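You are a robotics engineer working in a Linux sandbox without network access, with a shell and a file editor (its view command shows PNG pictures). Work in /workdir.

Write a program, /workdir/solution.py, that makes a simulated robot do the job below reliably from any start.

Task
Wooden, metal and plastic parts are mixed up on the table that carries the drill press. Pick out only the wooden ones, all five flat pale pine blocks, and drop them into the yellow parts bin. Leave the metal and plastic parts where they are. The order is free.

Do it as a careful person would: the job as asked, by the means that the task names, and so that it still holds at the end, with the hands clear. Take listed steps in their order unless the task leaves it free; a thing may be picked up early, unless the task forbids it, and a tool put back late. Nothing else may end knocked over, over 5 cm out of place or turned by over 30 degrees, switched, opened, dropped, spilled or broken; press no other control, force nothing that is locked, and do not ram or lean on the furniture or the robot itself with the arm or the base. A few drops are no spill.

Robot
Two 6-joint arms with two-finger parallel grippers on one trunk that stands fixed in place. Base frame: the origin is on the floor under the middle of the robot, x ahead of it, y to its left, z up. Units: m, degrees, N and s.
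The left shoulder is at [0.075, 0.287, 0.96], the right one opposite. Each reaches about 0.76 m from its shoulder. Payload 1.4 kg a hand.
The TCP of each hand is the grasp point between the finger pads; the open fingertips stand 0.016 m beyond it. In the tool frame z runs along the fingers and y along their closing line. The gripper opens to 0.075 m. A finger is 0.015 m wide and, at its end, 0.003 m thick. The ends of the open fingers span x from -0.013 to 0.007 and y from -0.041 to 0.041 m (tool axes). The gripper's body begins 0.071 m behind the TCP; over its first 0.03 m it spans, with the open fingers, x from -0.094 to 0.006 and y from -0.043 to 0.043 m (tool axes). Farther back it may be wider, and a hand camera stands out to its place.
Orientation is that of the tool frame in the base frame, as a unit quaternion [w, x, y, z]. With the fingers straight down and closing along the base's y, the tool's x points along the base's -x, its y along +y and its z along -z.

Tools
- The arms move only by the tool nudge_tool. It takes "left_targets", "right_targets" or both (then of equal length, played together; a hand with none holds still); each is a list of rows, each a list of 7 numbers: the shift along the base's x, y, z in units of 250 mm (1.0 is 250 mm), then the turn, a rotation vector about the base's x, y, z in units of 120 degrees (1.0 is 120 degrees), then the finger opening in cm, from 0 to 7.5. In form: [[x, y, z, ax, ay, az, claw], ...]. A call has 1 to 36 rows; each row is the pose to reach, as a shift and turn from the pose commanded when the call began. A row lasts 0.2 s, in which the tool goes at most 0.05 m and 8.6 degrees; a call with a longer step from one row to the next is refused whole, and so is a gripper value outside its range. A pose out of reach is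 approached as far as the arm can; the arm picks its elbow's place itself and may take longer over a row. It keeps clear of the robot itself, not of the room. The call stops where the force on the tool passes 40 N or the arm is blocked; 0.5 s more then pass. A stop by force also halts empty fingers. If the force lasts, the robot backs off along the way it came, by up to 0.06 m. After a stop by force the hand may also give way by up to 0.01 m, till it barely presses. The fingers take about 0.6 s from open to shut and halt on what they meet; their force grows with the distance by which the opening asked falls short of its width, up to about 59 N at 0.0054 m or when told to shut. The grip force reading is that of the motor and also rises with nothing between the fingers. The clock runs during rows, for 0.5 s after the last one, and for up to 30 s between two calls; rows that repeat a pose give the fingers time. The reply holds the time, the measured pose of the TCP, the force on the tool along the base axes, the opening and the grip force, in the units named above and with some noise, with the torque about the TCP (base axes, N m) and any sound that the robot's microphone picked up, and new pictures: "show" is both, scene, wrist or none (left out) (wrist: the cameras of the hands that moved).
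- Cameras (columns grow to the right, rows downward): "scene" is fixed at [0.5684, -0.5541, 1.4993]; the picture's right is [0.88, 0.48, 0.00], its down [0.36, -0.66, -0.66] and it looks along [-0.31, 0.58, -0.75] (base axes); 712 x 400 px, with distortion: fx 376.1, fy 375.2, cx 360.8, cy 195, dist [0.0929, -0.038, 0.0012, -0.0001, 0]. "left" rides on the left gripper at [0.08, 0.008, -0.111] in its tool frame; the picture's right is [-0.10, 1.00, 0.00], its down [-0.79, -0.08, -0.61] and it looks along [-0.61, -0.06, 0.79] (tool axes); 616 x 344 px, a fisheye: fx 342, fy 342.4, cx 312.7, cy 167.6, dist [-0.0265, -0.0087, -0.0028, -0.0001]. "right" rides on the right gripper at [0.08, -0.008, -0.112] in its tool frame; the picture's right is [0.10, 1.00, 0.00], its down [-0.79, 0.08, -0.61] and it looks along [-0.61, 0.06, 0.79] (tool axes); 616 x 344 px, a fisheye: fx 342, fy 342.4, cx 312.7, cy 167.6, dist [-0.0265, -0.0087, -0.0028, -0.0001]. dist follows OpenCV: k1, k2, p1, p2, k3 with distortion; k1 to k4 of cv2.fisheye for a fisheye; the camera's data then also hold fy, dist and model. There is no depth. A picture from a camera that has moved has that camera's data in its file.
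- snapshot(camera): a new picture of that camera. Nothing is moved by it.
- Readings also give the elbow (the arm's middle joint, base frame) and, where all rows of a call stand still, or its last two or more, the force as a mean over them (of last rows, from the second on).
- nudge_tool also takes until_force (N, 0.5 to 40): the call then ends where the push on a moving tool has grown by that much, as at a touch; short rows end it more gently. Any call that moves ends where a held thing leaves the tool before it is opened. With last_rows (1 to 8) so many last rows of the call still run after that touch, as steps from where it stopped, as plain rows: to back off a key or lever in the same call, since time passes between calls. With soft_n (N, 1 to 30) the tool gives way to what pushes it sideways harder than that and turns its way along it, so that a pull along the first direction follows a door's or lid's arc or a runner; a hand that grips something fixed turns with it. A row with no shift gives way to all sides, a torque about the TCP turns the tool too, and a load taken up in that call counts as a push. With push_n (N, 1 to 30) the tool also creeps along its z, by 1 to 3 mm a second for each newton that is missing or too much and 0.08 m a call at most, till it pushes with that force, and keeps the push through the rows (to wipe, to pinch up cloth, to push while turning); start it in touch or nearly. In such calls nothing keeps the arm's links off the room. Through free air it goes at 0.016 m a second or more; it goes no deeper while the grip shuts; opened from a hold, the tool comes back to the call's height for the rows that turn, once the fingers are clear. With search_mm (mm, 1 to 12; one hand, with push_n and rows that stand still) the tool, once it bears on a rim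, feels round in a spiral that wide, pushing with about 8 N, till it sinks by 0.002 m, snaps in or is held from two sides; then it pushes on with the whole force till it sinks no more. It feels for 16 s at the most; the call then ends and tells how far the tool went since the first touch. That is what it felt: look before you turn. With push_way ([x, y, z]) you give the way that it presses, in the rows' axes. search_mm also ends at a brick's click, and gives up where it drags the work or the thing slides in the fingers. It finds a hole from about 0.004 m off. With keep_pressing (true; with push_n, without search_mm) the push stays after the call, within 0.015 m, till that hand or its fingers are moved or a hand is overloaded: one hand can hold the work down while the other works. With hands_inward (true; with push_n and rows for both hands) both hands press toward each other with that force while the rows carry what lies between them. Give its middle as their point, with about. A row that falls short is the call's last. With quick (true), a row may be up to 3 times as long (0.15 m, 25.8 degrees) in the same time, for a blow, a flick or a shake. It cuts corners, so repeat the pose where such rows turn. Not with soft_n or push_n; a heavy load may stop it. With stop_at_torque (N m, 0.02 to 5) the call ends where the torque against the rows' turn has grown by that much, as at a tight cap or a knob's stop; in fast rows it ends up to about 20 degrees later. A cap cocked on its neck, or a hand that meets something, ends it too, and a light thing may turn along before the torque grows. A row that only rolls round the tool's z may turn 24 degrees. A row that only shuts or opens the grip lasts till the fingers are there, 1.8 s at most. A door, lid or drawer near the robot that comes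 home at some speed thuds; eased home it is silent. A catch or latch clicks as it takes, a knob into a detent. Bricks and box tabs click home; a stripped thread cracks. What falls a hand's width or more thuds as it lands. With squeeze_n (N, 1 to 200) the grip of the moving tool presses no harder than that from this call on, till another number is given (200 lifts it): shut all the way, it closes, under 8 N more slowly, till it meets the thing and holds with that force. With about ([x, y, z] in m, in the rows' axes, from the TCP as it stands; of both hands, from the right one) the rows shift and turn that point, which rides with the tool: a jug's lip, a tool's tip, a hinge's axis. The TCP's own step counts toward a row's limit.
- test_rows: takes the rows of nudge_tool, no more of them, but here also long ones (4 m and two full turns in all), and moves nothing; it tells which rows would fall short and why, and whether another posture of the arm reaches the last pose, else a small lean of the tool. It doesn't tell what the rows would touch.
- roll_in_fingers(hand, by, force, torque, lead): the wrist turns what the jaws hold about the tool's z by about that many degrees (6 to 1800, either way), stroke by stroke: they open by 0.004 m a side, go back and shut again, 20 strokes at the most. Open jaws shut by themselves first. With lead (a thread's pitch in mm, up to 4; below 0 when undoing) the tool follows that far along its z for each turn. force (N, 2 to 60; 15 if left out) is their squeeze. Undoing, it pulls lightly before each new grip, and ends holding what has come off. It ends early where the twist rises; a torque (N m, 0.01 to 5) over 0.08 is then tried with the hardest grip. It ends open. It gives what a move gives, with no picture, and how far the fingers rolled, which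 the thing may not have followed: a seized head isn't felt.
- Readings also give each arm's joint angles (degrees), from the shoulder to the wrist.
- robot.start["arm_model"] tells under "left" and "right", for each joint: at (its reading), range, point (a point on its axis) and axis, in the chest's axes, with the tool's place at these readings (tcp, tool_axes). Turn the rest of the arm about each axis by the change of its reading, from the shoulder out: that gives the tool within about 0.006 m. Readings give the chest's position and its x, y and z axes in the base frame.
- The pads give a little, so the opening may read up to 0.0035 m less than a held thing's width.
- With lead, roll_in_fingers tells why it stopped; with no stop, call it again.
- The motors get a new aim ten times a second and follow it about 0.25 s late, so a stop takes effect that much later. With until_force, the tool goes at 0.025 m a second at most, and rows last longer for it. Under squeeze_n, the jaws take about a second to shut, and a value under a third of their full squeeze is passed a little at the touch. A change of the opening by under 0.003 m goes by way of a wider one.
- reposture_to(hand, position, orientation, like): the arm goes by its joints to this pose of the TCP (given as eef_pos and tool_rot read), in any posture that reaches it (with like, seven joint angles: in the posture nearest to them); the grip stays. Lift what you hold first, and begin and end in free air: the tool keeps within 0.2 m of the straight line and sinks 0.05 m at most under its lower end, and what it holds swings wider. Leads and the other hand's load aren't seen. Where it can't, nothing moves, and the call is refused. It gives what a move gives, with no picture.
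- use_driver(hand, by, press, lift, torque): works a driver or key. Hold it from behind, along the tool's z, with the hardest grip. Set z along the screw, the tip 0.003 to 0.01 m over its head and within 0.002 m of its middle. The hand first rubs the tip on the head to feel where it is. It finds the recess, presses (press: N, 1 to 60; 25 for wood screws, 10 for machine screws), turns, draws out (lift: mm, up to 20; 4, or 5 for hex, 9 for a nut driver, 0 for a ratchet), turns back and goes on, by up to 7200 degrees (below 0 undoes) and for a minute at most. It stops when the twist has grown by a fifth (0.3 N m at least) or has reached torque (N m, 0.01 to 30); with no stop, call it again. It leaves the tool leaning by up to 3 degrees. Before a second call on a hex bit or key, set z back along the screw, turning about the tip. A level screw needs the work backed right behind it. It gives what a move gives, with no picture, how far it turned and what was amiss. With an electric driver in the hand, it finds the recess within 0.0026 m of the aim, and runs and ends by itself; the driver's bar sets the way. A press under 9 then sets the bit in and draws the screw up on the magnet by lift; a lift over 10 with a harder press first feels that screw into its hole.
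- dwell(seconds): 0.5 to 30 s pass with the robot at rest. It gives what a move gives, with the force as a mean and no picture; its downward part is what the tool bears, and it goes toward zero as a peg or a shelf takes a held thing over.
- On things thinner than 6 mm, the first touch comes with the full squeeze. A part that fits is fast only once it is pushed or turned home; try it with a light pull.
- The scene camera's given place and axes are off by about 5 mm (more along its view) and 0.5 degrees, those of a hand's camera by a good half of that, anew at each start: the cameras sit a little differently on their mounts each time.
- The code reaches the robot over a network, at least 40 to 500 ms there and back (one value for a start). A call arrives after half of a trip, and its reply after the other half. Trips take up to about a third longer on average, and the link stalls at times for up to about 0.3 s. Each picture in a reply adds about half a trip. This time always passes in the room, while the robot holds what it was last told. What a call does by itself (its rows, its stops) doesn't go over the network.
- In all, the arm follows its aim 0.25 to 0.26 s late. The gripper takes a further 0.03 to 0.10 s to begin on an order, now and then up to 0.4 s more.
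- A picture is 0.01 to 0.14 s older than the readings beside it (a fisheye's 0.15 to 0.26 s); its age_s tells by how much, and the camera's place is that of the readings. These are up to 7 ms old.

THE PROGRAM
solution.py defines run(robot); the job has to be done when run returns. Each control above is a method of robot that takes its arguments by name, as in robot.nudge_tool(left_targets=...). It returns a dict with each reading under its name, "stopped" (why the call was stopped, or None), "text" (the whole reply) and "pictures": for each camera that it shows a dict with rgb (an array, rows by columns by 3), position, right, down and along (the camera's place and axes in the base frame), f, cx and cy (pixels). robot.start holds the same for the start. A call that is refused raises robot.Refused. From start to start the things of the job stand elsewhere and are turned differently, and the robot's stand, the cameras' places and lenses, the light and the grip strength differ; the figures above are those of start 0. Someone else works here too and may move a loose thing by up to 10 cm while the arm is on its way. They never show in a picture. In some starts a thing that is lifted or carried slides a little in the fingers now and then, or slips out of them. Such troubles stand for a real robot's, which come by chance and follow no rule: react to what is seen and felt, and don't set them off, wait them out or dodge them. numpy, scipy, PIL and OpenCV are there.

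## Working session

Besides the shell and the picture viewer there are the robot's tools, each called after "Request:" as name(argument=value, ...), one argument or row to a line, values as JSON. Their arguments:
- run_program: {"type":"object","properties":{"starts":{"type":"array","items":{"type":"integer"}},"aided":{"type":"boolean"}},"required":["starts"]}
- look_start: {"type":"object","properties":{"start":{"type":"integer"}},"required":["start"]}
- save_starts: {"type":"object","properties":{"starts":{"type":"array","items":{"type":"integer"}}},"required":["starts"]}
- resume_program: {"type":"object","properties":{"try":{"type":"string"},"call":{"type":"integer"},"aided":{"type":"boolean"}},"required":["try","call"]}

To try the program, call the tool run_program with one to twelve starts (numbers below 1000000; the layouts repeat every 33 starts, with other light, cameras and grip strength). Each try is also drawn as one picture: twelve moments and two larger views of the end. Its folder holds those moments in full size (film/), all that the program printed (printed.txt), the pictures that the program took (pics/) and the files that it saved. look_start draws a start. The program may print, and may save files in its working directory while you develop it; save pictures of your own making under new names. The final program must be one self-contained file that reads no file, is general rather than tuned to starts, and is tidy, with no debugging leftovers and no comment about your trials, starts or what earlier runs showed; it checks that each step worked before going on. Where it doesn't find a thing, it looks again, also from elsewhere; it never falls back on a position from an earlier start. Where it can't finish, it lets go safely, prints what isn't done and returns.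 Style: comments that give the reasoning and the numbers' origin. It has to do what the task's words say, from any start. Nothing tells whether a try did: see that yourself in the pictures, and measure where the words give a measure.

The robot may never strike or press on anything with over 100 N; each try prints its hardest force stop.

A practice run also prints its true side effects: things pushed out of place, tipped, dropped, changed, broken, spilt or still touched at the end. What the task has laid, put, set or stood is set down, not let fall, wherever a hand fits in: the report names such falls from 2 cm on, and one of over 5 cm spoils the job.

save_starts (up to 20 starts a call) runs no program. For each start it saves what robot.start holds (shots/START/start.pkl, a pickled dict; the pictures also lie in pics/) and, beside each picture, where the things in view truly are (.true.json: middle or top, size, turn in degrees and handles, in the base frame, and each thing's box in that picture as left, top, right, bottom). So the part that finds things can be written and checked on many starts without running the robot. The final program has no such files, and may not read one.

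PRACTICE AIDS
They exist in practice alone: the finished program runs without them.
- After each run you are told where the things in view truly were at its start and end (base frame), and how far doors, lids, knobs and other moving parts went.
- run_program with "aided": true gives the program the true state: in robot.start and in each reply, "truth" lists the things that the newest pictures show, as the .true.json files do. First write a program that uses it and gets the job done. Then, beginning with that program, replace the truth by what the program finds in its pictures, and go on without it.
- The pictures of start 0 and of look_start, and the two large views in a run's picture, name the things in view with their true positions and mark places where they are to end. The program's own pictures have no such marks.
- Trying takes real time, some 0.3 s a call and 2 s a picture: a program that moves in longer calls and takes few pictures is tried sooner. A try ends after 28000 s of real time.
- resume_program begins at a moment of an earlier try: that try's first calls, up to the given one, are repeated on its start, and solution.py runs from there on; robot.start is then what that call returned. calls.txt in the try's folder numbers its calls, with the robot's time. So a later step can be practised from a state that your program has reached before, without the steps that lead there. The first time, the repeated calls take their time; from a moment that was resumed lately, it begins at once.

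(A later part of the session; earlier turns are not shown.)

View /workdir/runs/026_start20/film.png

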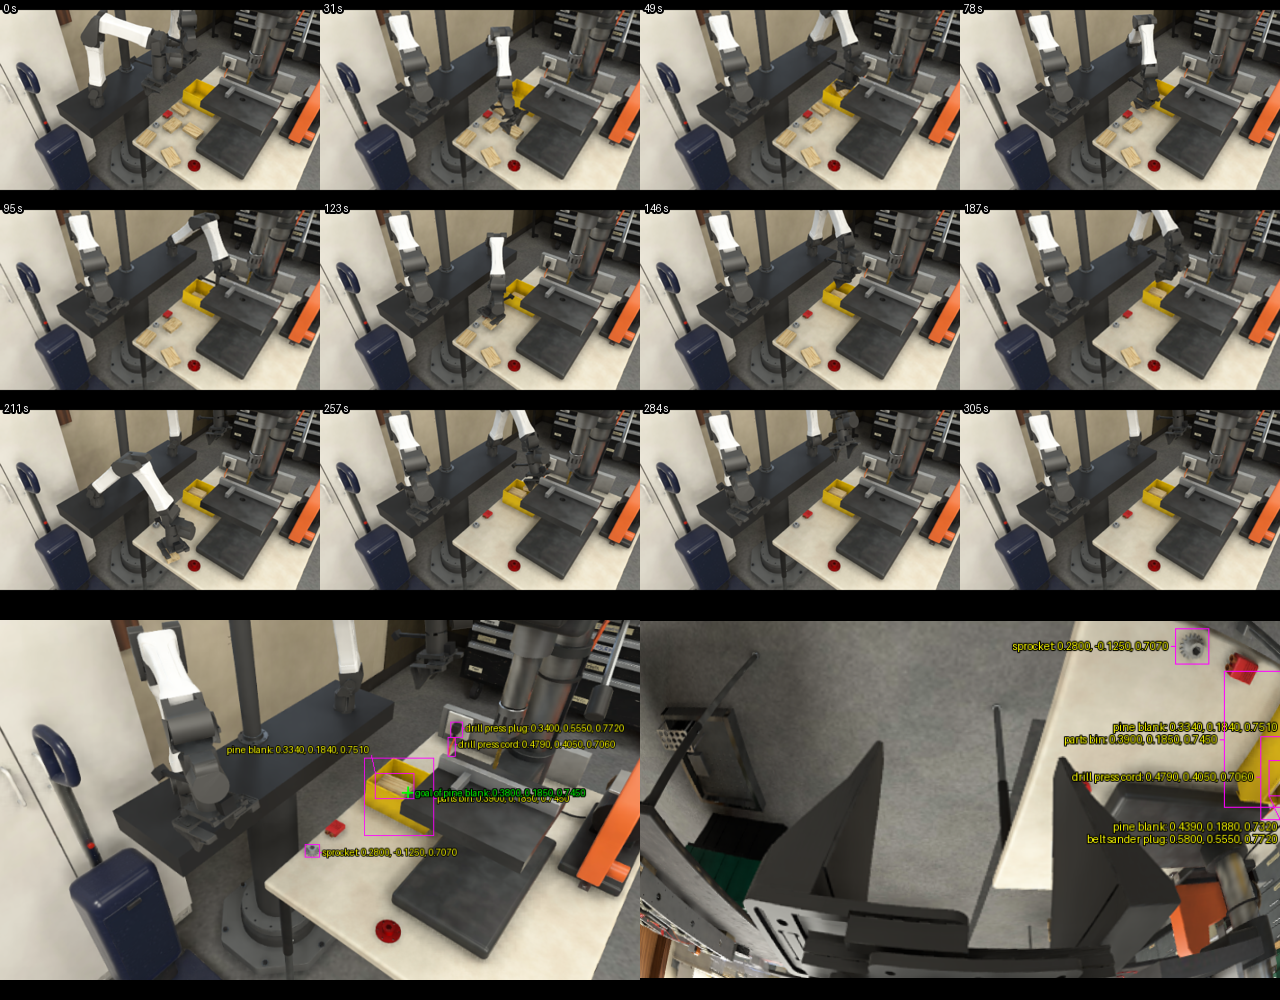

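View /workdir/runs/026_start27/film.png

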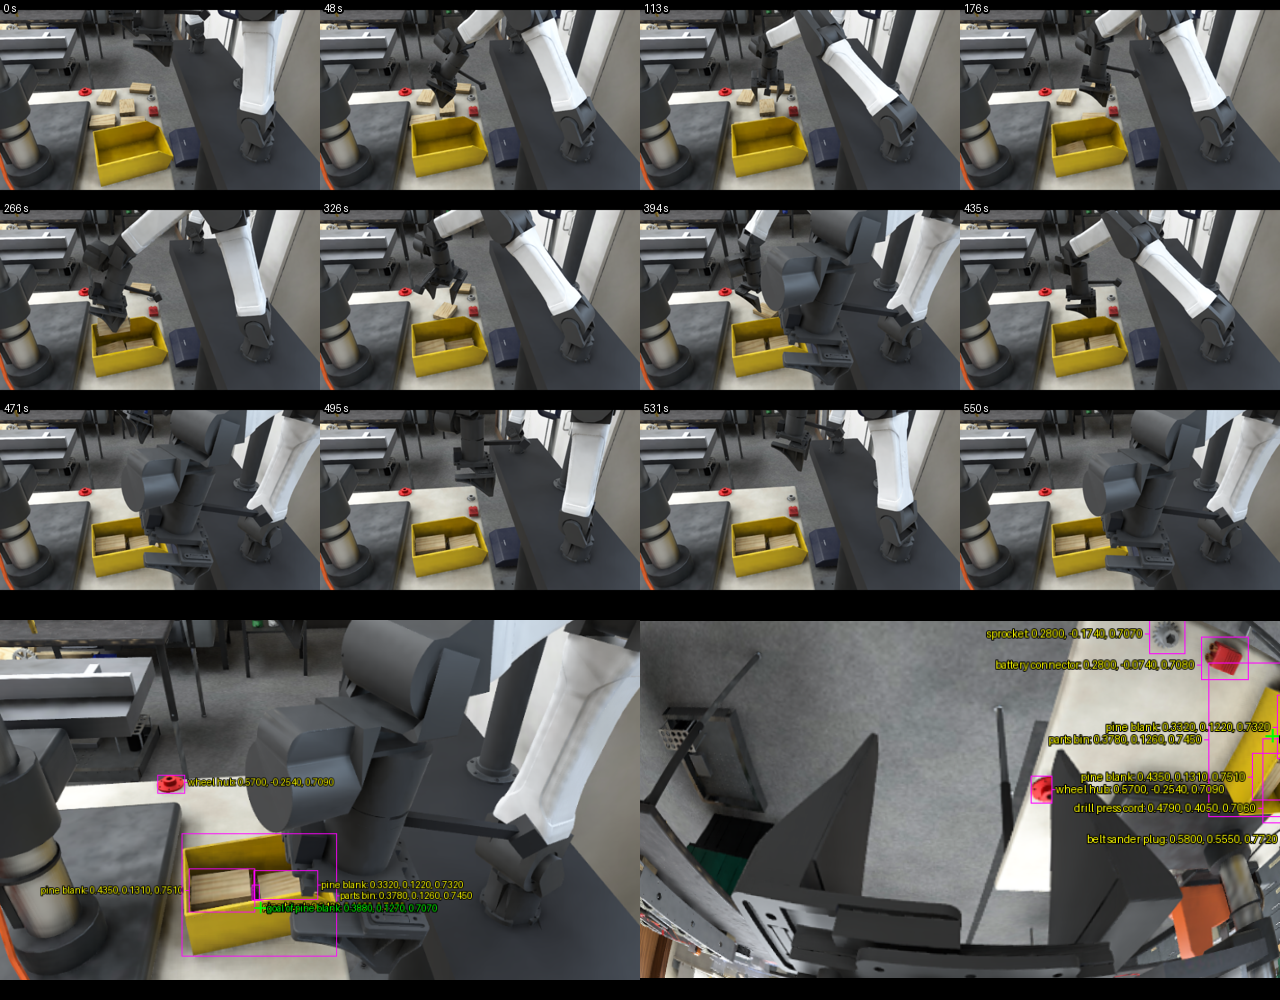

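View /workdir/runs/026_start29/film.png

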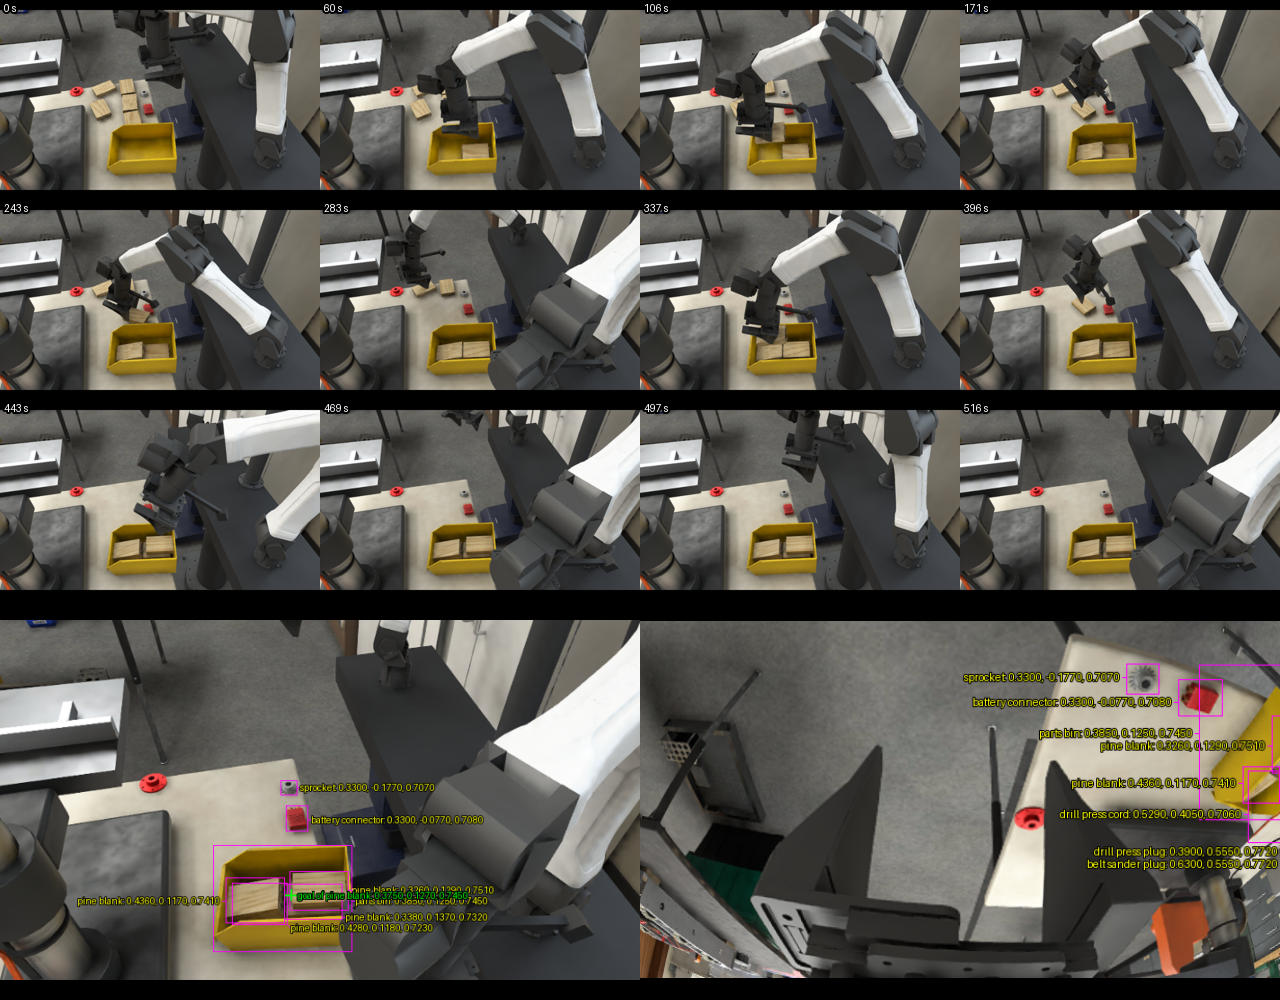

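```bash
cd /workdir && ls runs/026_start27 runs/026_start27/film && ls runs/026_start27/pics | head -20 && python - <<'E'
from PIL import Image, ImageDraw
ims=[]
for s in (21,22,23,24,25,26,28,30,31):
    im=Image.open(f'runs/026_start{s}/film.png').convert('RGB').crop((0,620,640,980))
    ImageDraw.Draw(im).text((5,5),f'start {s}',fill=(255,255,255))
    ims.append(im)
W=Image.new('RGB',(640*3,360*3))
for i,im in enumerate(ims): W.paste(im,(640*(i%3),360*(i//3)))
W.save('pics/ends_026.png')
E
```

```text
runs/026_start27:
calls.txt
film
film.png
pics
printed.txt
solution.py

runs/026_start27/film:
00_0s.png
01_48s.png
02_113s.png
03_176s.png
04_266s.png
05_326s.png
06_394s.png
07_435s.png
08_471s.png
09_495s.png
10_531s.png
11_550s.png
000_left.json
000_left.png
000_right.json
000_right.png
000_scene.json
000_scene.png
004_scene.json
004_scene.png
005_right.json
005_right.png
009_scene.json
009_scene.png
010_left.json
010_left.png
014_scene.json
014_scene.png
015_left.json
015_left.png
029_scene.json
029_scene.png
```

View /workdir/pics/ends_026.png

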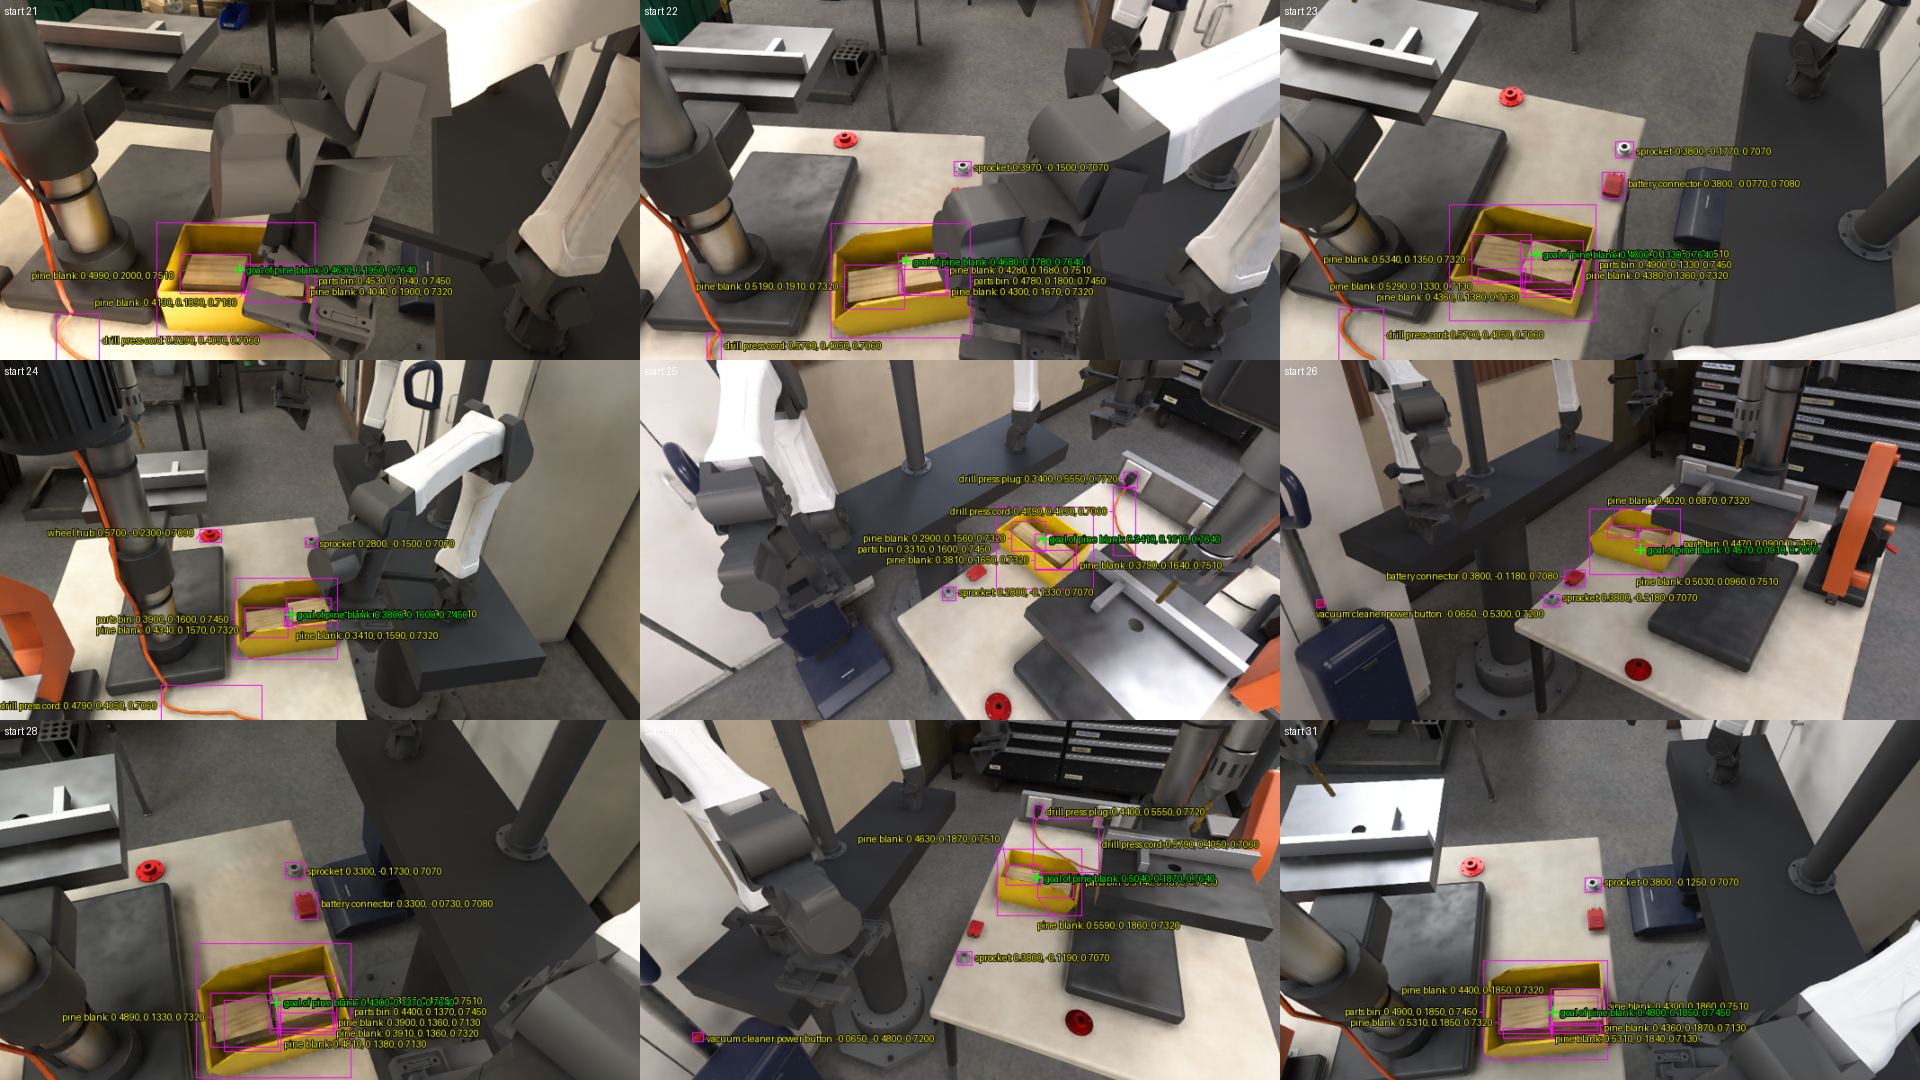

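```bash
cd /workdir && python - <<'E'
from PIL import Image, ImageDraw
import glob
fs=sorted(glob.glob('runs/026_start27/pics/*_scene.png'))[:6]
ims=[]
for f in fs:
    im=Image.open(f).convert('RGB').resize((620,348))
    ImageDraw.Draw(im).text((5,5),f[-13:],fill=(255,255,0))
    ims.append(im)
W=Image.new('RGB',(620*3,348*2))
for i,im in enumerate(ims): W.paste(im,(620*(i%3),348*(i//3)))
W.save('pics/bin_027.png')
E
head -32 runs/026_start27/calls.txt | cut -c1-160
```

```text
1 7.1 s nudge_tool
2 10.3 s nudge_tool
3 10.5 s snapshot
4 10.8 s snapshot
5 14.9 s nudge_tool
6 19.6 s nudge_tool
7 19.8 s snapshot
8 20.1 s snapshot
9 24.9 s nudge_tool
10 25.7 s nudge_tool
11 25.9 s snapshot
12 26.2 s snapshot
13 28.0 s nudge_tool
14 29.1 s nudge_tool
15 30.1 s nudge_tool
16 31.2 s nudge_tool
17 32.3 s nudge_tool
18 34.5 s nudge_tool
19 36.8 s nudge_tool
20 38.1 s nudge_tool
21 39.6 s nudge_tool
22 42.4 s nudge_tool
23 42.5 s snapshot
24 42.8 s snapshot
25 47.9 s nudge_tool
26 48.1 s snapshot
27 48.3 s snapshot
28 51.6 s nudge_tool
29 52.5 s nudge_tool
30 53.4 s nudge_tool
31 53.5 s snapshot
32 53.8 s snapshot
```

View /workdir/pics/bin_027.png

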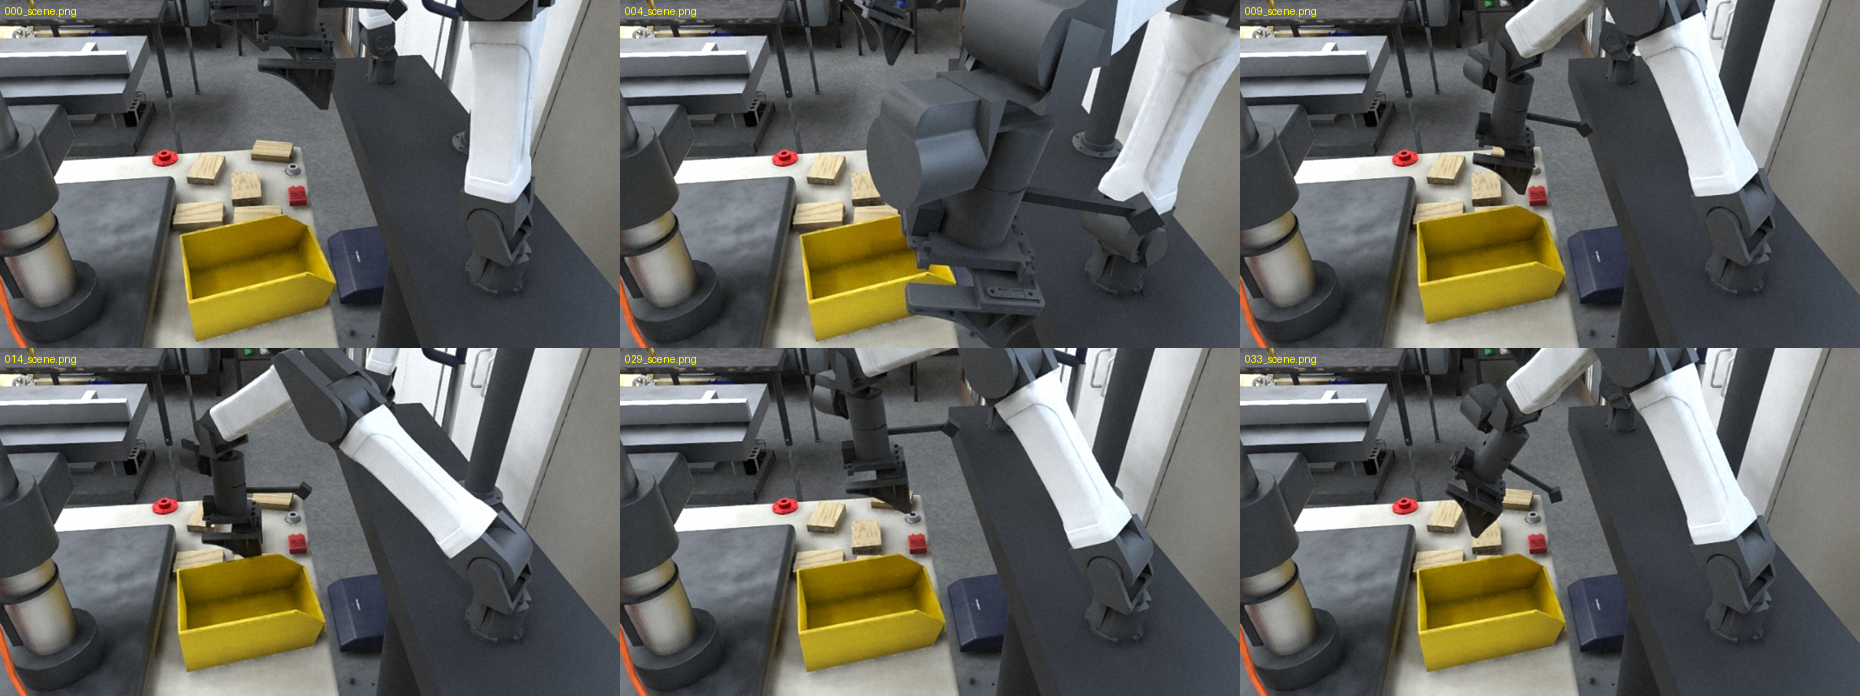

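Request:
run_program(
  starts=[32,680,681,682,683,684,685,686,687,689,690,691],
)

```text
start 32: the program ran to its end; ended at 418 s after 316 calls; force stops 0; side effects: none; picture: runs/027_start32/film.png
truly, at the start (base frame, m): pine blank middle [0.339, -0.281, 0.709], turned 16.0 degrees; parts bin middle [0.39, 0.139, 0.745], turned 90.0 degrees; pine blank middle [0.35, -0.021, 0.709], turned 93.0 degrees; pine blank middle [0.35, -0.121, 0.709], turned 85.0 degrees; pine blank middle [0.466, -0.292, 0.709], turned -62.0 degrees; pine blank middle [0.45, -0.024, 0.709], turned 134.0 degrees; sprocket middle [0.28, -0.171, 0.707], turned 90.0 degrees; battery connector middle [0.28, -0.071, 0.708], turned 90.0 degrees; wheel hub middle [0.57, -0.251, 0.709], turned 90.0 degrees; drill bit middle [0.65, -0.09, 1.209], turned to 0.0 degrees (shut 0.0, open 360.0)
truly, at the end (base frame, m): pine blank middle [0.432, 0.14, 0.732], turned 0.0 degrees; parts bin middle [0.39, 0.139, 0.745], turned 90.0 degrees; pine blank middle [0.341, 0.142, 0.713], turned -180.0 degrees; pine blank middle [0.341, 0.14, 0.732], turned 180.0 degrees; pine blank middle [0.339, 0.144, 0.751], turned -2.0 degrees; pine blank middle [0.432, 0.144, 0.713], turned 180.0 degrees; drill press plug middle [0.34, 0.505, 0.772], turned 0.0 degrees; drill press cord middle [0.479, 0.355, 0.706]; sprocket middle [0.28, -0.171, 0.707], turned 90.0 degrees; belt sander plug middle [0.58, 0.505, 0.772], turned 0.0 degrees; battery connector middle [0.28, -0.071, 0.708], turned 90.0 degrees; wheel hub middle [0.57, -0.251, 0.709], turned 90.0 degrees
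truly, parts that move: drill bit turns from 0 (shut) to 360 (open) degrees: 0 at the start, 0 to 0 on the way, 0 at the end
Setback: a block is no longer where it was.
Done: all five blocks are in the bin.

start 680: the program ran to its end; ended at 328 s after 245 calls; force stops 0; side effects: none; picture: runs/027_start680/film.png
truly, at the start (base frame, m): pine blank middle [0.303, -0.227, 0.709], turned -84.0 degrees; parts bin middle [0.39, 0.185, 0.745], turned 90.0 degrees; pine blank middle [0.314, 0.049, 0.709], turned -6.0 degrees; pine blank middle [0.35, -0.075, 0.709], turned 85.0 degrees; pine blank middle [0.463, -0.239, 0.709], turned 155.0 degrees; pine blank middle [0.456, -0.04, 0.709], turned -4.0 degrees; sprocket middle [0.28, -0.125, 0.707], turned 90.0 degrees; battery connector middle [0.28, -0.025, 0.708], turned 90.0 degrees; wheel hub middle [0.57, -0.205, 0.709], turned 90.0 degrees; drill bit middle [0.65, -0.04, 1.209], turned to 0.0 degrees (shut 0.0, open 360.0)
truly, at the end (base frame, m): pine blank middle [0.437, 0.189, 0.732], turned 5.0 degrees; parts bin middle [0.39, 0.185, 0.745], turned 90.0 degrees; pine blank middle [0.431, 0.188, 0.713], turned -180.0 degrees; pine blank middle [0.342, 0.184, 0.751], turned -179.0 degrees; pine blank middle [0.333, 0.189, 0.732], turned 0.0 degrees; drill press plug middle [0.34, 0.555, 0.772], turned 0.0 degrees; drill press cord middle [0.479, 0.405, 0.706]; sprocket middle [0.28, -0.125, 0.707], turned 90.0 degrees; belt sander plug middle [0.58, 0.555, 0.772], turned 0.0 degrees
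truly, parts that move: drill bit turns from 0 (shut) to 360 (open) degrees: 0 at the start, 0 to 0 on the way, 0 at the end
Setback: a block is no longer where it was.
Done: all five blocks are in the bin.

start 681: the program ran to its end; ended at 301 s after 237 calls; force stops 0; side effects: none; picture: runs/027_start681/film.png
truly, at the start (base frame, m): pine blank middle [0.4, -0.229, 0.709], turned 90.0 degrees; parts bin middle [0.453, 0.194, 0.745], turned -83.0 degrees; pine blank middle [0.4, -0.029, 0.709], turned 93.0 degrees; pine blank middle [0.4, -0.129, 0.709], turned 85.0 degrees; pine blank middle [0.485, -0.21, 0.709], turned -99.0 degrees; pine blank middle [0.486, -0.008, 0.709], turned -78.0 degrees; sprocket middle [0.33, -0.179, 0.707], turned 90.0 degrees; battery connector middle [0.33, -0.079, 0.708], turned 90.0 degrees; wheel hub middle [0.62, -0.259, 0.709], turned 90.0 degrees
truly, at the end (base frame, m): pine blank middle [0.501, 0.201, 0.751], turned -173.0 degrees; parts bin middle [0.453, 0.194, 0.745], turned -83.0 degrees; pine blank middle [0.505, 0.2, 0.713], turned -173.0 degrees; pine blank middle [0.5, 0.2, 0.732], turned -173.0 degrees; pine blank middle [0.408, 0.19, 0.732], turned 7.0 degrees; pine blank middle [0.412, 0.187, 0.713], turned 7.0 degrees; drill press plug middle [0.39, 0.555, 0.772], turned 0.0 degrees; sprocket middle [0.33, -0.179, 0.707], turned 90.0 degrees; drill press cord middle [0.529, 0.405, 0.706]; battery connector middle [0.33, -0.079, 0.708], turned 90.0 degrees; belt sander plug middle [0.63, 0.555, 0.772], turned 0.0 degrees
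Done: all five blocks are in the bin.

start 682: the program ran to its end; ended at 420 s after 324 calls; force stops 0; side effects: none; picture: runs/027_start682/film.png
truly, at the start (base frame, m): pine blank middle [0.429, -0.244, 0.709], turned -149.0 degrees; parts bin middle [0.478, 0.18, 0.745], turned 104.0 degrees; pine blank middle [0.467, 0.0, 0.709], turned 93.0 degrees; pine blank middle [0.467, -0.1, 0.709], turned 85.0 degrees; pine blank middle [0.56, -0.24, 0.709], turned 25.0 degrees; pine blank middle [0.546, -0.042, 0.709], turned 88.0 degrees; sprocket middle [0.397, -0.15, 0.707], turned 90.0 degrees; battery connector middle [0.397, -0.05, 0.708], turned 90.0 degrees
truly, at the end (base frame, m): pine blank middle [0.52, 0.191, 0.742], turned -166.0 degrees; parts bin middle [0.48, 0.181, 0.745], turned 104.0 degrees; pine blank middle [0.433, 0.168, 0.713], turned -166.0 degrees; pine blank middle [0.521, 0.187, 0.713], turned -166.0 degrees; pine blank middle [0.432, 0.17, 0.751], turned 14.0 degrees; pine blank middle [0.432, 0.171, 0.732], turned -166.0 degrees; drill press plug middle [0.44, 0.555, 0.772], turned 0.0 degrees; sprocket middle [0.397, -0.149, 0.707], turned 90.0 degrees; drill press cord middle [0.579, 0.405, 0.706]
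truly, parts that move: vacuum cleaner power button slides from 0 (shut) to 2 (open) mm: -0 at the start, -0 to -0 on the way, -0 at the end
Setback: stopped in row 12 (right hand): the held thing left the tool; the commanded pose is now the measured one.
Done: all five blocks are in the bin.

start 683: the program ran to its end; ended at 495 s after 363 calls; force stops 0; side effects: none; picture: runs/027_start683/film.png
truly, at the start (base frame, m): pine blank middle [0.45, -0.227, 0.709], turned 90.0 degrees; parts bin middle [0.49, 0.133, 0.745], turned 90.0 degrees; pine blank middle [0.448, 0.008, 0.709], turned 163.0 degrees; pine blank middle [0.469, -0.118, 0.709], turned -99.0 degrees; pine blank middle [0.568, -0.238, 0.709], turned -84.0 degrees; pine blank middle [0.574, -0.029, 0.709], turned 127.0 degrees; battery connector middle [0.38, -0.077, 0.708], turned 90.0 degrees; sprocket middle [0.38, -0.177, 0.707], turned 90.0 degrees; vacuum cleaner power button middle [-0.065, -0.48, 0.72], slid to -0.0 (shut 0.0, open 0.002)
truly, at the end (base frame, m): pine blank middle [0.442, 0.134, 0.732], turned -180.0 degrees; parts bin middle [0.49, 0.133, 0.745], turned 90.0 degrees; pine blank middle [0.435, 0.134, 0.713], turned -179.0 degrees; pine blank middle [0.53, 0.131, 0.713], turned -180.0 degrees; pine blank middle [0.539, 0.134, 0.732], turned 0.0 degrees; pine blank middle [0.437, 0.137, 0.751], turned -180.0 degrees; drill press plug middle [0.44, 0.555, 0.772], turned 0.0 degrees; sprocket middle [0.38, -0.177, 0.707], turned 90.0 degrees; drill press cord middle [0.579, 0.405, 0.706]; battery connector middle [0.38, -0.077, 0.708], turned 90.0 degrees
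truly, parts that move: vacuum cleaner power button slides from 0 (shut) to 2 (open) mm: -0 at the start, -0 to -0 on the way, -0 at the end; drill bit turns from 0 (shut) to 360 (open) degrees: 0 at the start, 0 to 0 on the way, 0 at the end
Setback: a block is no longer where it was.
Setback: stopped in row 4 (right hand): the held thing left the tool; the commanded pose is now the measured one.
Done: all five blocks are in the bin.

start 684: the program ran to its end; ended at 308 s after 210 calls; force stops 0; side effects: none; picture: runs/027_start684/film.png
truly, at the start (base frame, m): pine blank middle [0.35, -0.2, 0.709], turned 90.0 degrees; parts bin middle [0.39, 0.16, 0.745], turned 90.0 degrees; pine blank middle [0.356, 0.031, 0.709], turned -91.0 degrees; pine blank middle [0.35, -0.1, 0.709], turned 85.0 degrees; pine blank middle [0.447, -0.208, 0.709], turned -157.0 degrees; pine blank middle [0.446, -0.049, 0.709], turned 83.0 degrees; sprocket middle [0.28, -0.15, 0.707], turned 90.0 degrees; battery connector middle [0.28, -0.05, 0.708], turned 90.0 degrees; wheel hub middle [0.57, -0.23, 0.709], turned 90.0 degrees; drill bit middle [0.65, -0.04, 1.209], turned to 0.0 degrees (shut 0.0, open 360.0)
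truly, at the end (base frame, m): pine blank middle [0.333, 0.157, 0.751], turned -176.0 degrees; parts bin middle [0.39, 0.16, 0.745], turned 90.0 degrees; pine blank middle [0.34, 0.158, 0.713], turned 0.0 degrees; pine blank middle [0.341, 0.158, 0.732], turned -177.0 degrees; pine blank middle [0.437, 0.159, 0.732], turned -180.0 degrees; pine blank middle [0.431, 0.156, 0.713], turned -179.0 degrees; drill press plug middle [0.34, 0.555, 0.772], turned 0.0 degrees; drill press cord middle [0.479, 0.405, 0.706]; sprocket middle [0.28, -0.15, 0.707], turned 90.0 degrees; belt sander plug middle [0.58, 0.555, 0.772], turned 0.0 degrees; wheel hub middle [0.57, -0.23, 0.709], turned 90.0 degrees; battery connector middle [0.28, -0.05, 0.708], turned 90.0 degrees
truly, parts that move: drill bit turns from 0 (shut) to 360 (open) degrees: 0 at the start, 0 to 0 on the way, 0 at the end
Done: all five blocks are in the bin.

start 685: the program ran to its end; ended at 312 s after 242 calls; force stops 0; side effects: none; picture: runs/027_start685/film.png
truly, at the start (base frame, m): pine blank middle [0.371, -0.241, 0.709], turned 58.0 degrees; parts bin middle [0.331, 0.16, 0.745], turned -87.0 degrees; pine blank middle [0.35, 0.017, 0.709], turned 93.0 degrees; pine blank middle [0.35, -0.083, 0.709], turned 85.0 degrees; pine blank middle [0.481, -0.164, 0.709], turned -90.0 degrees; pine blank middle [0.454, -0.018, 0.709], turned 42.0 degrees; battery connector middle [0.28, -0.033, 0.708], turned 90.0 degrees; sprocket middle [0.28, -0.133, 0.707], turned 90.0 degrees; drill bit middle [0.65, -0.04, 1.209], turned to 0.0 degrees (shut 0.0, open 360.0); wheel hub middle [0.57, -0.213, 0.709], turned 90.0 degrees
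truly, at the end (base frame, m): pine blank middle [0.282, 0.159, 0.732], turned -177.0 degrees; parts bin middle [0.331, 0.16, 0.745], turned -87.0 degrees; pine blank middle [0.384, 0.166, 0.713], turned -176.0 degrees; pine blank middle [0.379, 0.163, 0.732], turned -177.0 degrees; pine blank middle [0.381, 0.164, 0.751], turned 4.0 degrees; pine blank middle [0.29, 0.16, 0.713], turned -177.0 degrees; drill press plug middle [0.34, 0.555, 0.772], turned 0.0 degrees; drill press cord middle [0.479, 0.405, 0.706]; sprocket middle [0.28, -0.133, 0.707], turned 90.0 degrees; belt sander plug middle [0.58, 0.555, 0.772], turned 0.0 degrees
truly, parts that move: drill bit turns from 0 (shut) to 360 (open) degrees: 0 at the start, 0 to 0 on the way, 0 at the end
Done: all five blocks are in the bin.

start 686: the program ran to its end; ended at 540 s after 379 calls; force stops 0; side effects: none; picture: runs/027_start686/film.png
truly, at the start (base frame, m): pine blank middle [0.45, -0.268, 0.709], turned 90.0 degrees; parts bin middle [0.447, 0.09, 0.745], turned -83.0 degrees; pine blank middle [0.45, -0.068, 0.709], turned 93.0 degrees; pine blank middle [0.45, -0.168, 0.709], turned 85.0 degrees; pine blank middle [0.568, -0.29, 0.709], turned -144.0 degrees; pine blank middle [0.572, -0.078, 0.709], turned -115.0 degrees; sprocket middle [0.38, -0.218, 0.707], turned 90.0 degrees; battery connector middle [0.38, -0.118, 0.708], turned 90.0 degrees
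truly, at the end (base frame, m): pine blank middle [0.496, 0.096, 0.732], turned 7.0 degrees; parts bin middle [0.447, 0.09, 0.745], turned -83.0 degrees; pine blank middle [0.502, 0.099, 0.713], turned -175.0 degrees; pine blank middle [0.407, 0.086, 0.713], turned 8.0 degrees; pine blank middle [0.398, 0.082, 0.732], turned -174.0 degrees; pine blank middle [0.499, 0.095, 0.751], turned -173.0 degrees; drill press plug middle [0.44, 0.505, 0.772], turned 0.0 degrees; sprocket middle [0.38, -0.218, 0.707], turned 90.0 degrees; battery connector middle [0.38, -0.118, 0.708], turned 90.0 degrees; drill press cord middle [0.579, 0.355, 0.706]
truly, parts that move: vacuum cleaner power button slides from 0 (shut) to 2 (open) mm: -0 at the start, -0 to -0 on the way, -0 at the end
Setback: stopped in row 4 (left hand): the held thing left the tool; the commanded pose is now the measured one.
Setback: a block is no longer where it was.
Done: all five blocks are in the bin.

start 687: the program ran to its end; ended at 334 s after 242 calls; force stops 0; side effects: none; picture: runs/027_start687/film.png
truly, at the start (base frame, m): pine blank middle [0.322, -0.247, 0.709], turned 166.0 degrees; parts bin middle [0.367, 0.153, 0.745], turned -79.0 degrees; pine blank middle [0.364, -0.009, 0.709], turned -2.0 degrees; pine blank middle [0.385, -0.112, 0.709], turned -89.0 degrees; pine blank middle [0.471, -0.191, 0.709], turned -104.0 degrees; pine blank middle [0.476, -0.034, 0.709], turned -1.0 degrees; battery connector middle [0.28, -0.074, 0.708], turned 90.0 degrees; sprocket middle [0.28, -0.174, 0.707], turned 90.0 degrees; wheel hub middle [0.57, -0.254, 0.709], turned 90.0 degrees; drill bit middle [0.65, -0.04, 1.209], turned to 0.0 degrees (shut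 0.0, open 360.0)
truly, at the end (base frame, m): pine blank middle [0.417, 0.162, 0.751], turned -170.0 degrees; parts bin middle [0.366, 0.153, 0.745], turned -79.0 degrees; pine blank middle [0.414, 0.164, 0.732], turned 11.0 degrees; pine blank middle [0.321, 0.145, 0.732], turned 10.0 degrees; pine blank middle [0.328, 0.149, 0.713], turned 8.0 degrees; drill press plug middle [0.34, 0.555, 0.772], turned 0.0 degrees; drill press cord middle [0.479, 0.405, 0.706]; sprocket middle [0.28, -0.174, 0.707], turned 90.0 degrees; belt sander plug middle [0.58, 0.555, 0.772], turned 0.0 degrees; battery connector middle [0.28, -0.074, 0.708], turned 90.0 degrees; wheel hub middle [0.57, -0.254, 0.709], turned 90.0 degrees
truly, parts that move: drill bit turns from 0 (shut) to 360 (open) degrees: 0 at the start, 0 to 0 on the way, 0 at the end
Done: all five blocks are in the bin.

start 689: the program ran to its end; ended at 412 s after 311 calls; force stops 0; side effects: none; picture: runs/027_start689/film.png
truly, at the start (base frame, m): pine blank middle [0.4, -0.227, 0.709], turned 90.0 degrees; parts bin middle [0.385, 0.125, 0.745], turned 80.0 degrees; pine blank middle [0.4, -0.027, 0.709], turned 93.0 degrees; pine blank middle [0.4, -0.127, 0.709], turned 85.0 degrees; pine blank middle [0.501, -0.24, 0.709], turned -159.0 degrees; pine blank middle [0.522, -0.12, 0.709], turned 107.0 degrees; sprocket middle [0.33, -0.177, 0.707], turned 90.0 degrees; battery connector middle [0.33, -0.077, 0.708], turned 90.0 degrees; wheel hub middle [0.62, -0.257, 0.709], turned 90.0 degrees
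truly, at the end (base frame, m): pine blank middle [0.325, 0.138, 0.751], turned 170.0 degrees; parts bin middle [0.385, 0.125, 0.745], turned 80.0 degrees; pine blank middle [0.337, 0.134, 0.713], turned 171.0 degrees; pine blank middle [0.426, 0.119, 0.713], turned 171.0 degrees; pine blank middle [0.427, 0.122, 0.732], turned 170.0 degrees; pine blank middle [0.326, 0.139, 0.732], turned 168.0 degrees; drill press plug middle [0.39, 0.555, 0.772], turned 0.0 degrees; sprocket middle [0.33, -0.177, 0.707], turned 90.0 degrees; drill press cord middle [0.529, 0.405, 0.706]; battery connector middle [0.33, -0.077, 0.708], turned 90.0 degrees; belt sander plug middle [0.63, 0.555, 0.772], turned 0.0 degrees
Setback: the hand does not come to rest over the bin.
Done: all five blocks are in the bin.

start 690: the program ran to its end; ended at 368 s after 264 calls; force stops 0; side effects: none; picture: runs/027_start690/film.png
truly, at the start (base frame, m): pine blank middle [0.423, -0.235, 0.709], turned 142.0 degrees; parts bin middle [0.514, 0.187, 0.745], turned 90.0 degrees; pine blank middle [0.463, 0.057, 0.709], turned -166.0 degrees; pine blank middle [0.45, -0.069, 0.709], turned 85.0 degrees; pine blank middle [0.547, -0.212, 0.709], turned 114.0 degrees; pine blank middle [0.578, -0.004, 0.709], turned -58.0 degrees; sprocket middle [0.38, -0.119, 0.707], turned 90.0 degrees; battery connector middle [0.38, -0.019, 0.708], turned 90.0 degrees
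truly, at the end (base frame, m): pine blank middle [0.455, 0.185, 0.751], turned 179.0 degrees; parts bin middle [0.514, 0.187, 0.745], turned 90.0 degrees; pine blank middle [0.552, 0.187, 0.732], turned 0.0 degrees; drill press plug middle [0.44, 0.555, 0.772], turned 0.0 degrees; sprocket middle [0.38, -0.119, 0.707], turned 90.0 degrees; drill press cord middle [0.579, 0.405, 0.706]
truly, parts that move: vacuum cleaner power button slides from 0 (shut) to 2 (open) mm: -0 at the start, -0 to -0 on the way, -0 at the end; drill bit turns from 0 (shut) to 360 (open) degrees: 0 at the start, 0 to 0 on the way, 0 at the end
Done: all five blocks are in the bin.

start 691: the program ran to its end; ended at 390 s after 276 calls; force stops 0; side effects: none; picture: runs/027_start691/film.png
truly, at the start (base frame, m): pine blank middle [0.428, -0.218, 0.709], turned -72.0 degrees; parts bin middle [0.49, 0.185, 0.745], turned 90.0 degrees; pine blank middle [0.45, 0.025, 0.709], turned 93.0 degrees; pine blank middle [0.45, -0.075, 0.709], turned 85.0 degrees; pine blank middle [0.561, -0.15, 0.709], turned 129.0 degrees; pine blank middle [0.546, 0.047, 0.709], turned 10.0 degrees; sprocket middle [0.38, -0.125, 0.707], turned 90.0 degrees; battery connector middle [0.38, -0.025, 0.708], turned 90.0 degrees
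truly, at the end (base frame, m): pine blank middle [0.44, 0.186, 0.751], turned -1.0 degrees; parts bin middle [0.49, 0.185, 0.745], turned 90.0 degrees; pine blank middle [0.53, 0.184, 0.713], turned 180.0 degrees; pine blank middle [0.535, 0.185, 0.732], turned -178.0 degrees; pine blank middle [0.435, 0.185, 0.713], turned 1.0 degrees; drill press plug middle [0.44, 0.555, 0.772], turned 0.0 degrees; sprocket middle [0.38, -0.125, 0.707], turned 90.0 degrees; drill press cord middle [0.579, 0.405, 0.706]; vacuum cleaner power button middle [-0.065, -0.48, 0.72], slid to -0.0 (shut 0.0, open 0.002)
truly, parts that move: vacuum cleaner power button slides from 0 (shut) to 2 (open) mm: -0 at the start, -0 to -0 on the way, -0 at the end
Setback: a block is no longer where it was.
Done: all five blocks are in the bin.
```

```bash
cd /workdir && python - <<'E'
from PIL import Image, ImageDraw
import glob
ims=[]
for s in (32,680,681,682,683,684,685,686,687,689,690,691):
    im=Image.open(f'runs/027_start{s}/film.png').convert('RGB').crop((0,620,640,980))
    ImageDraw.Draw(im).text((5,5),f'start {s}',fill=(0,255,255))
    ims.append(im)
W=Image.new('RGB',(640*3,360*4))
for i,im in enumerate(ims): W.paste(im,(640*(i%3),360*(i//3)))
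W.save('pics/ends_027.png')
fs=sorted(glob.glob('runs/027_start682/pics/*_scene.png'))[-1:]+sorted(glob.glob('runs/027_start682/pics/*_left.png'))[-1:]
W=Image.new('RGB',(1340,400))
for i,f in enumerate(fs): W.paste(Image.open(f).convert('RGB'),(720*i,0))
W.save('pics/end_682.png')
E
echo "slips per try:"; grep -c "held thing left" runs/02[67]_start*/printed.txt | grep -v ':0'; cat runs/02[67]_start*/printed.txt | sed 's/row [0-9]* ([a-z]* hand)/row/' | sort | uniq -c; cmp solution.py runs/027_start32/solution.py && cmp solution.py runs/026_start20/solution.py && echo same file
```

```text
slips per try:
runs/026_start21/printed.txt:1
runs/026_start26/printed.txt:1
runs/026_start27/printed.txt:4
runs/026_start29/printed.txt:2
runs/026_start31/printed.txt:1
runs/027_start682/printed.txt:1
runs/027_start683/printed.txt:1
runs/027_start686/printed.txt:1
     24 Done: all five blocks are in the bin.
     11 Setback: a block is no longer where it was.
     12 Setback: stopped in row: the held thing left the tool; the commanded pose is now the measured one.
      1 Setback: the hand does not come to rest over the bin.
same file
```

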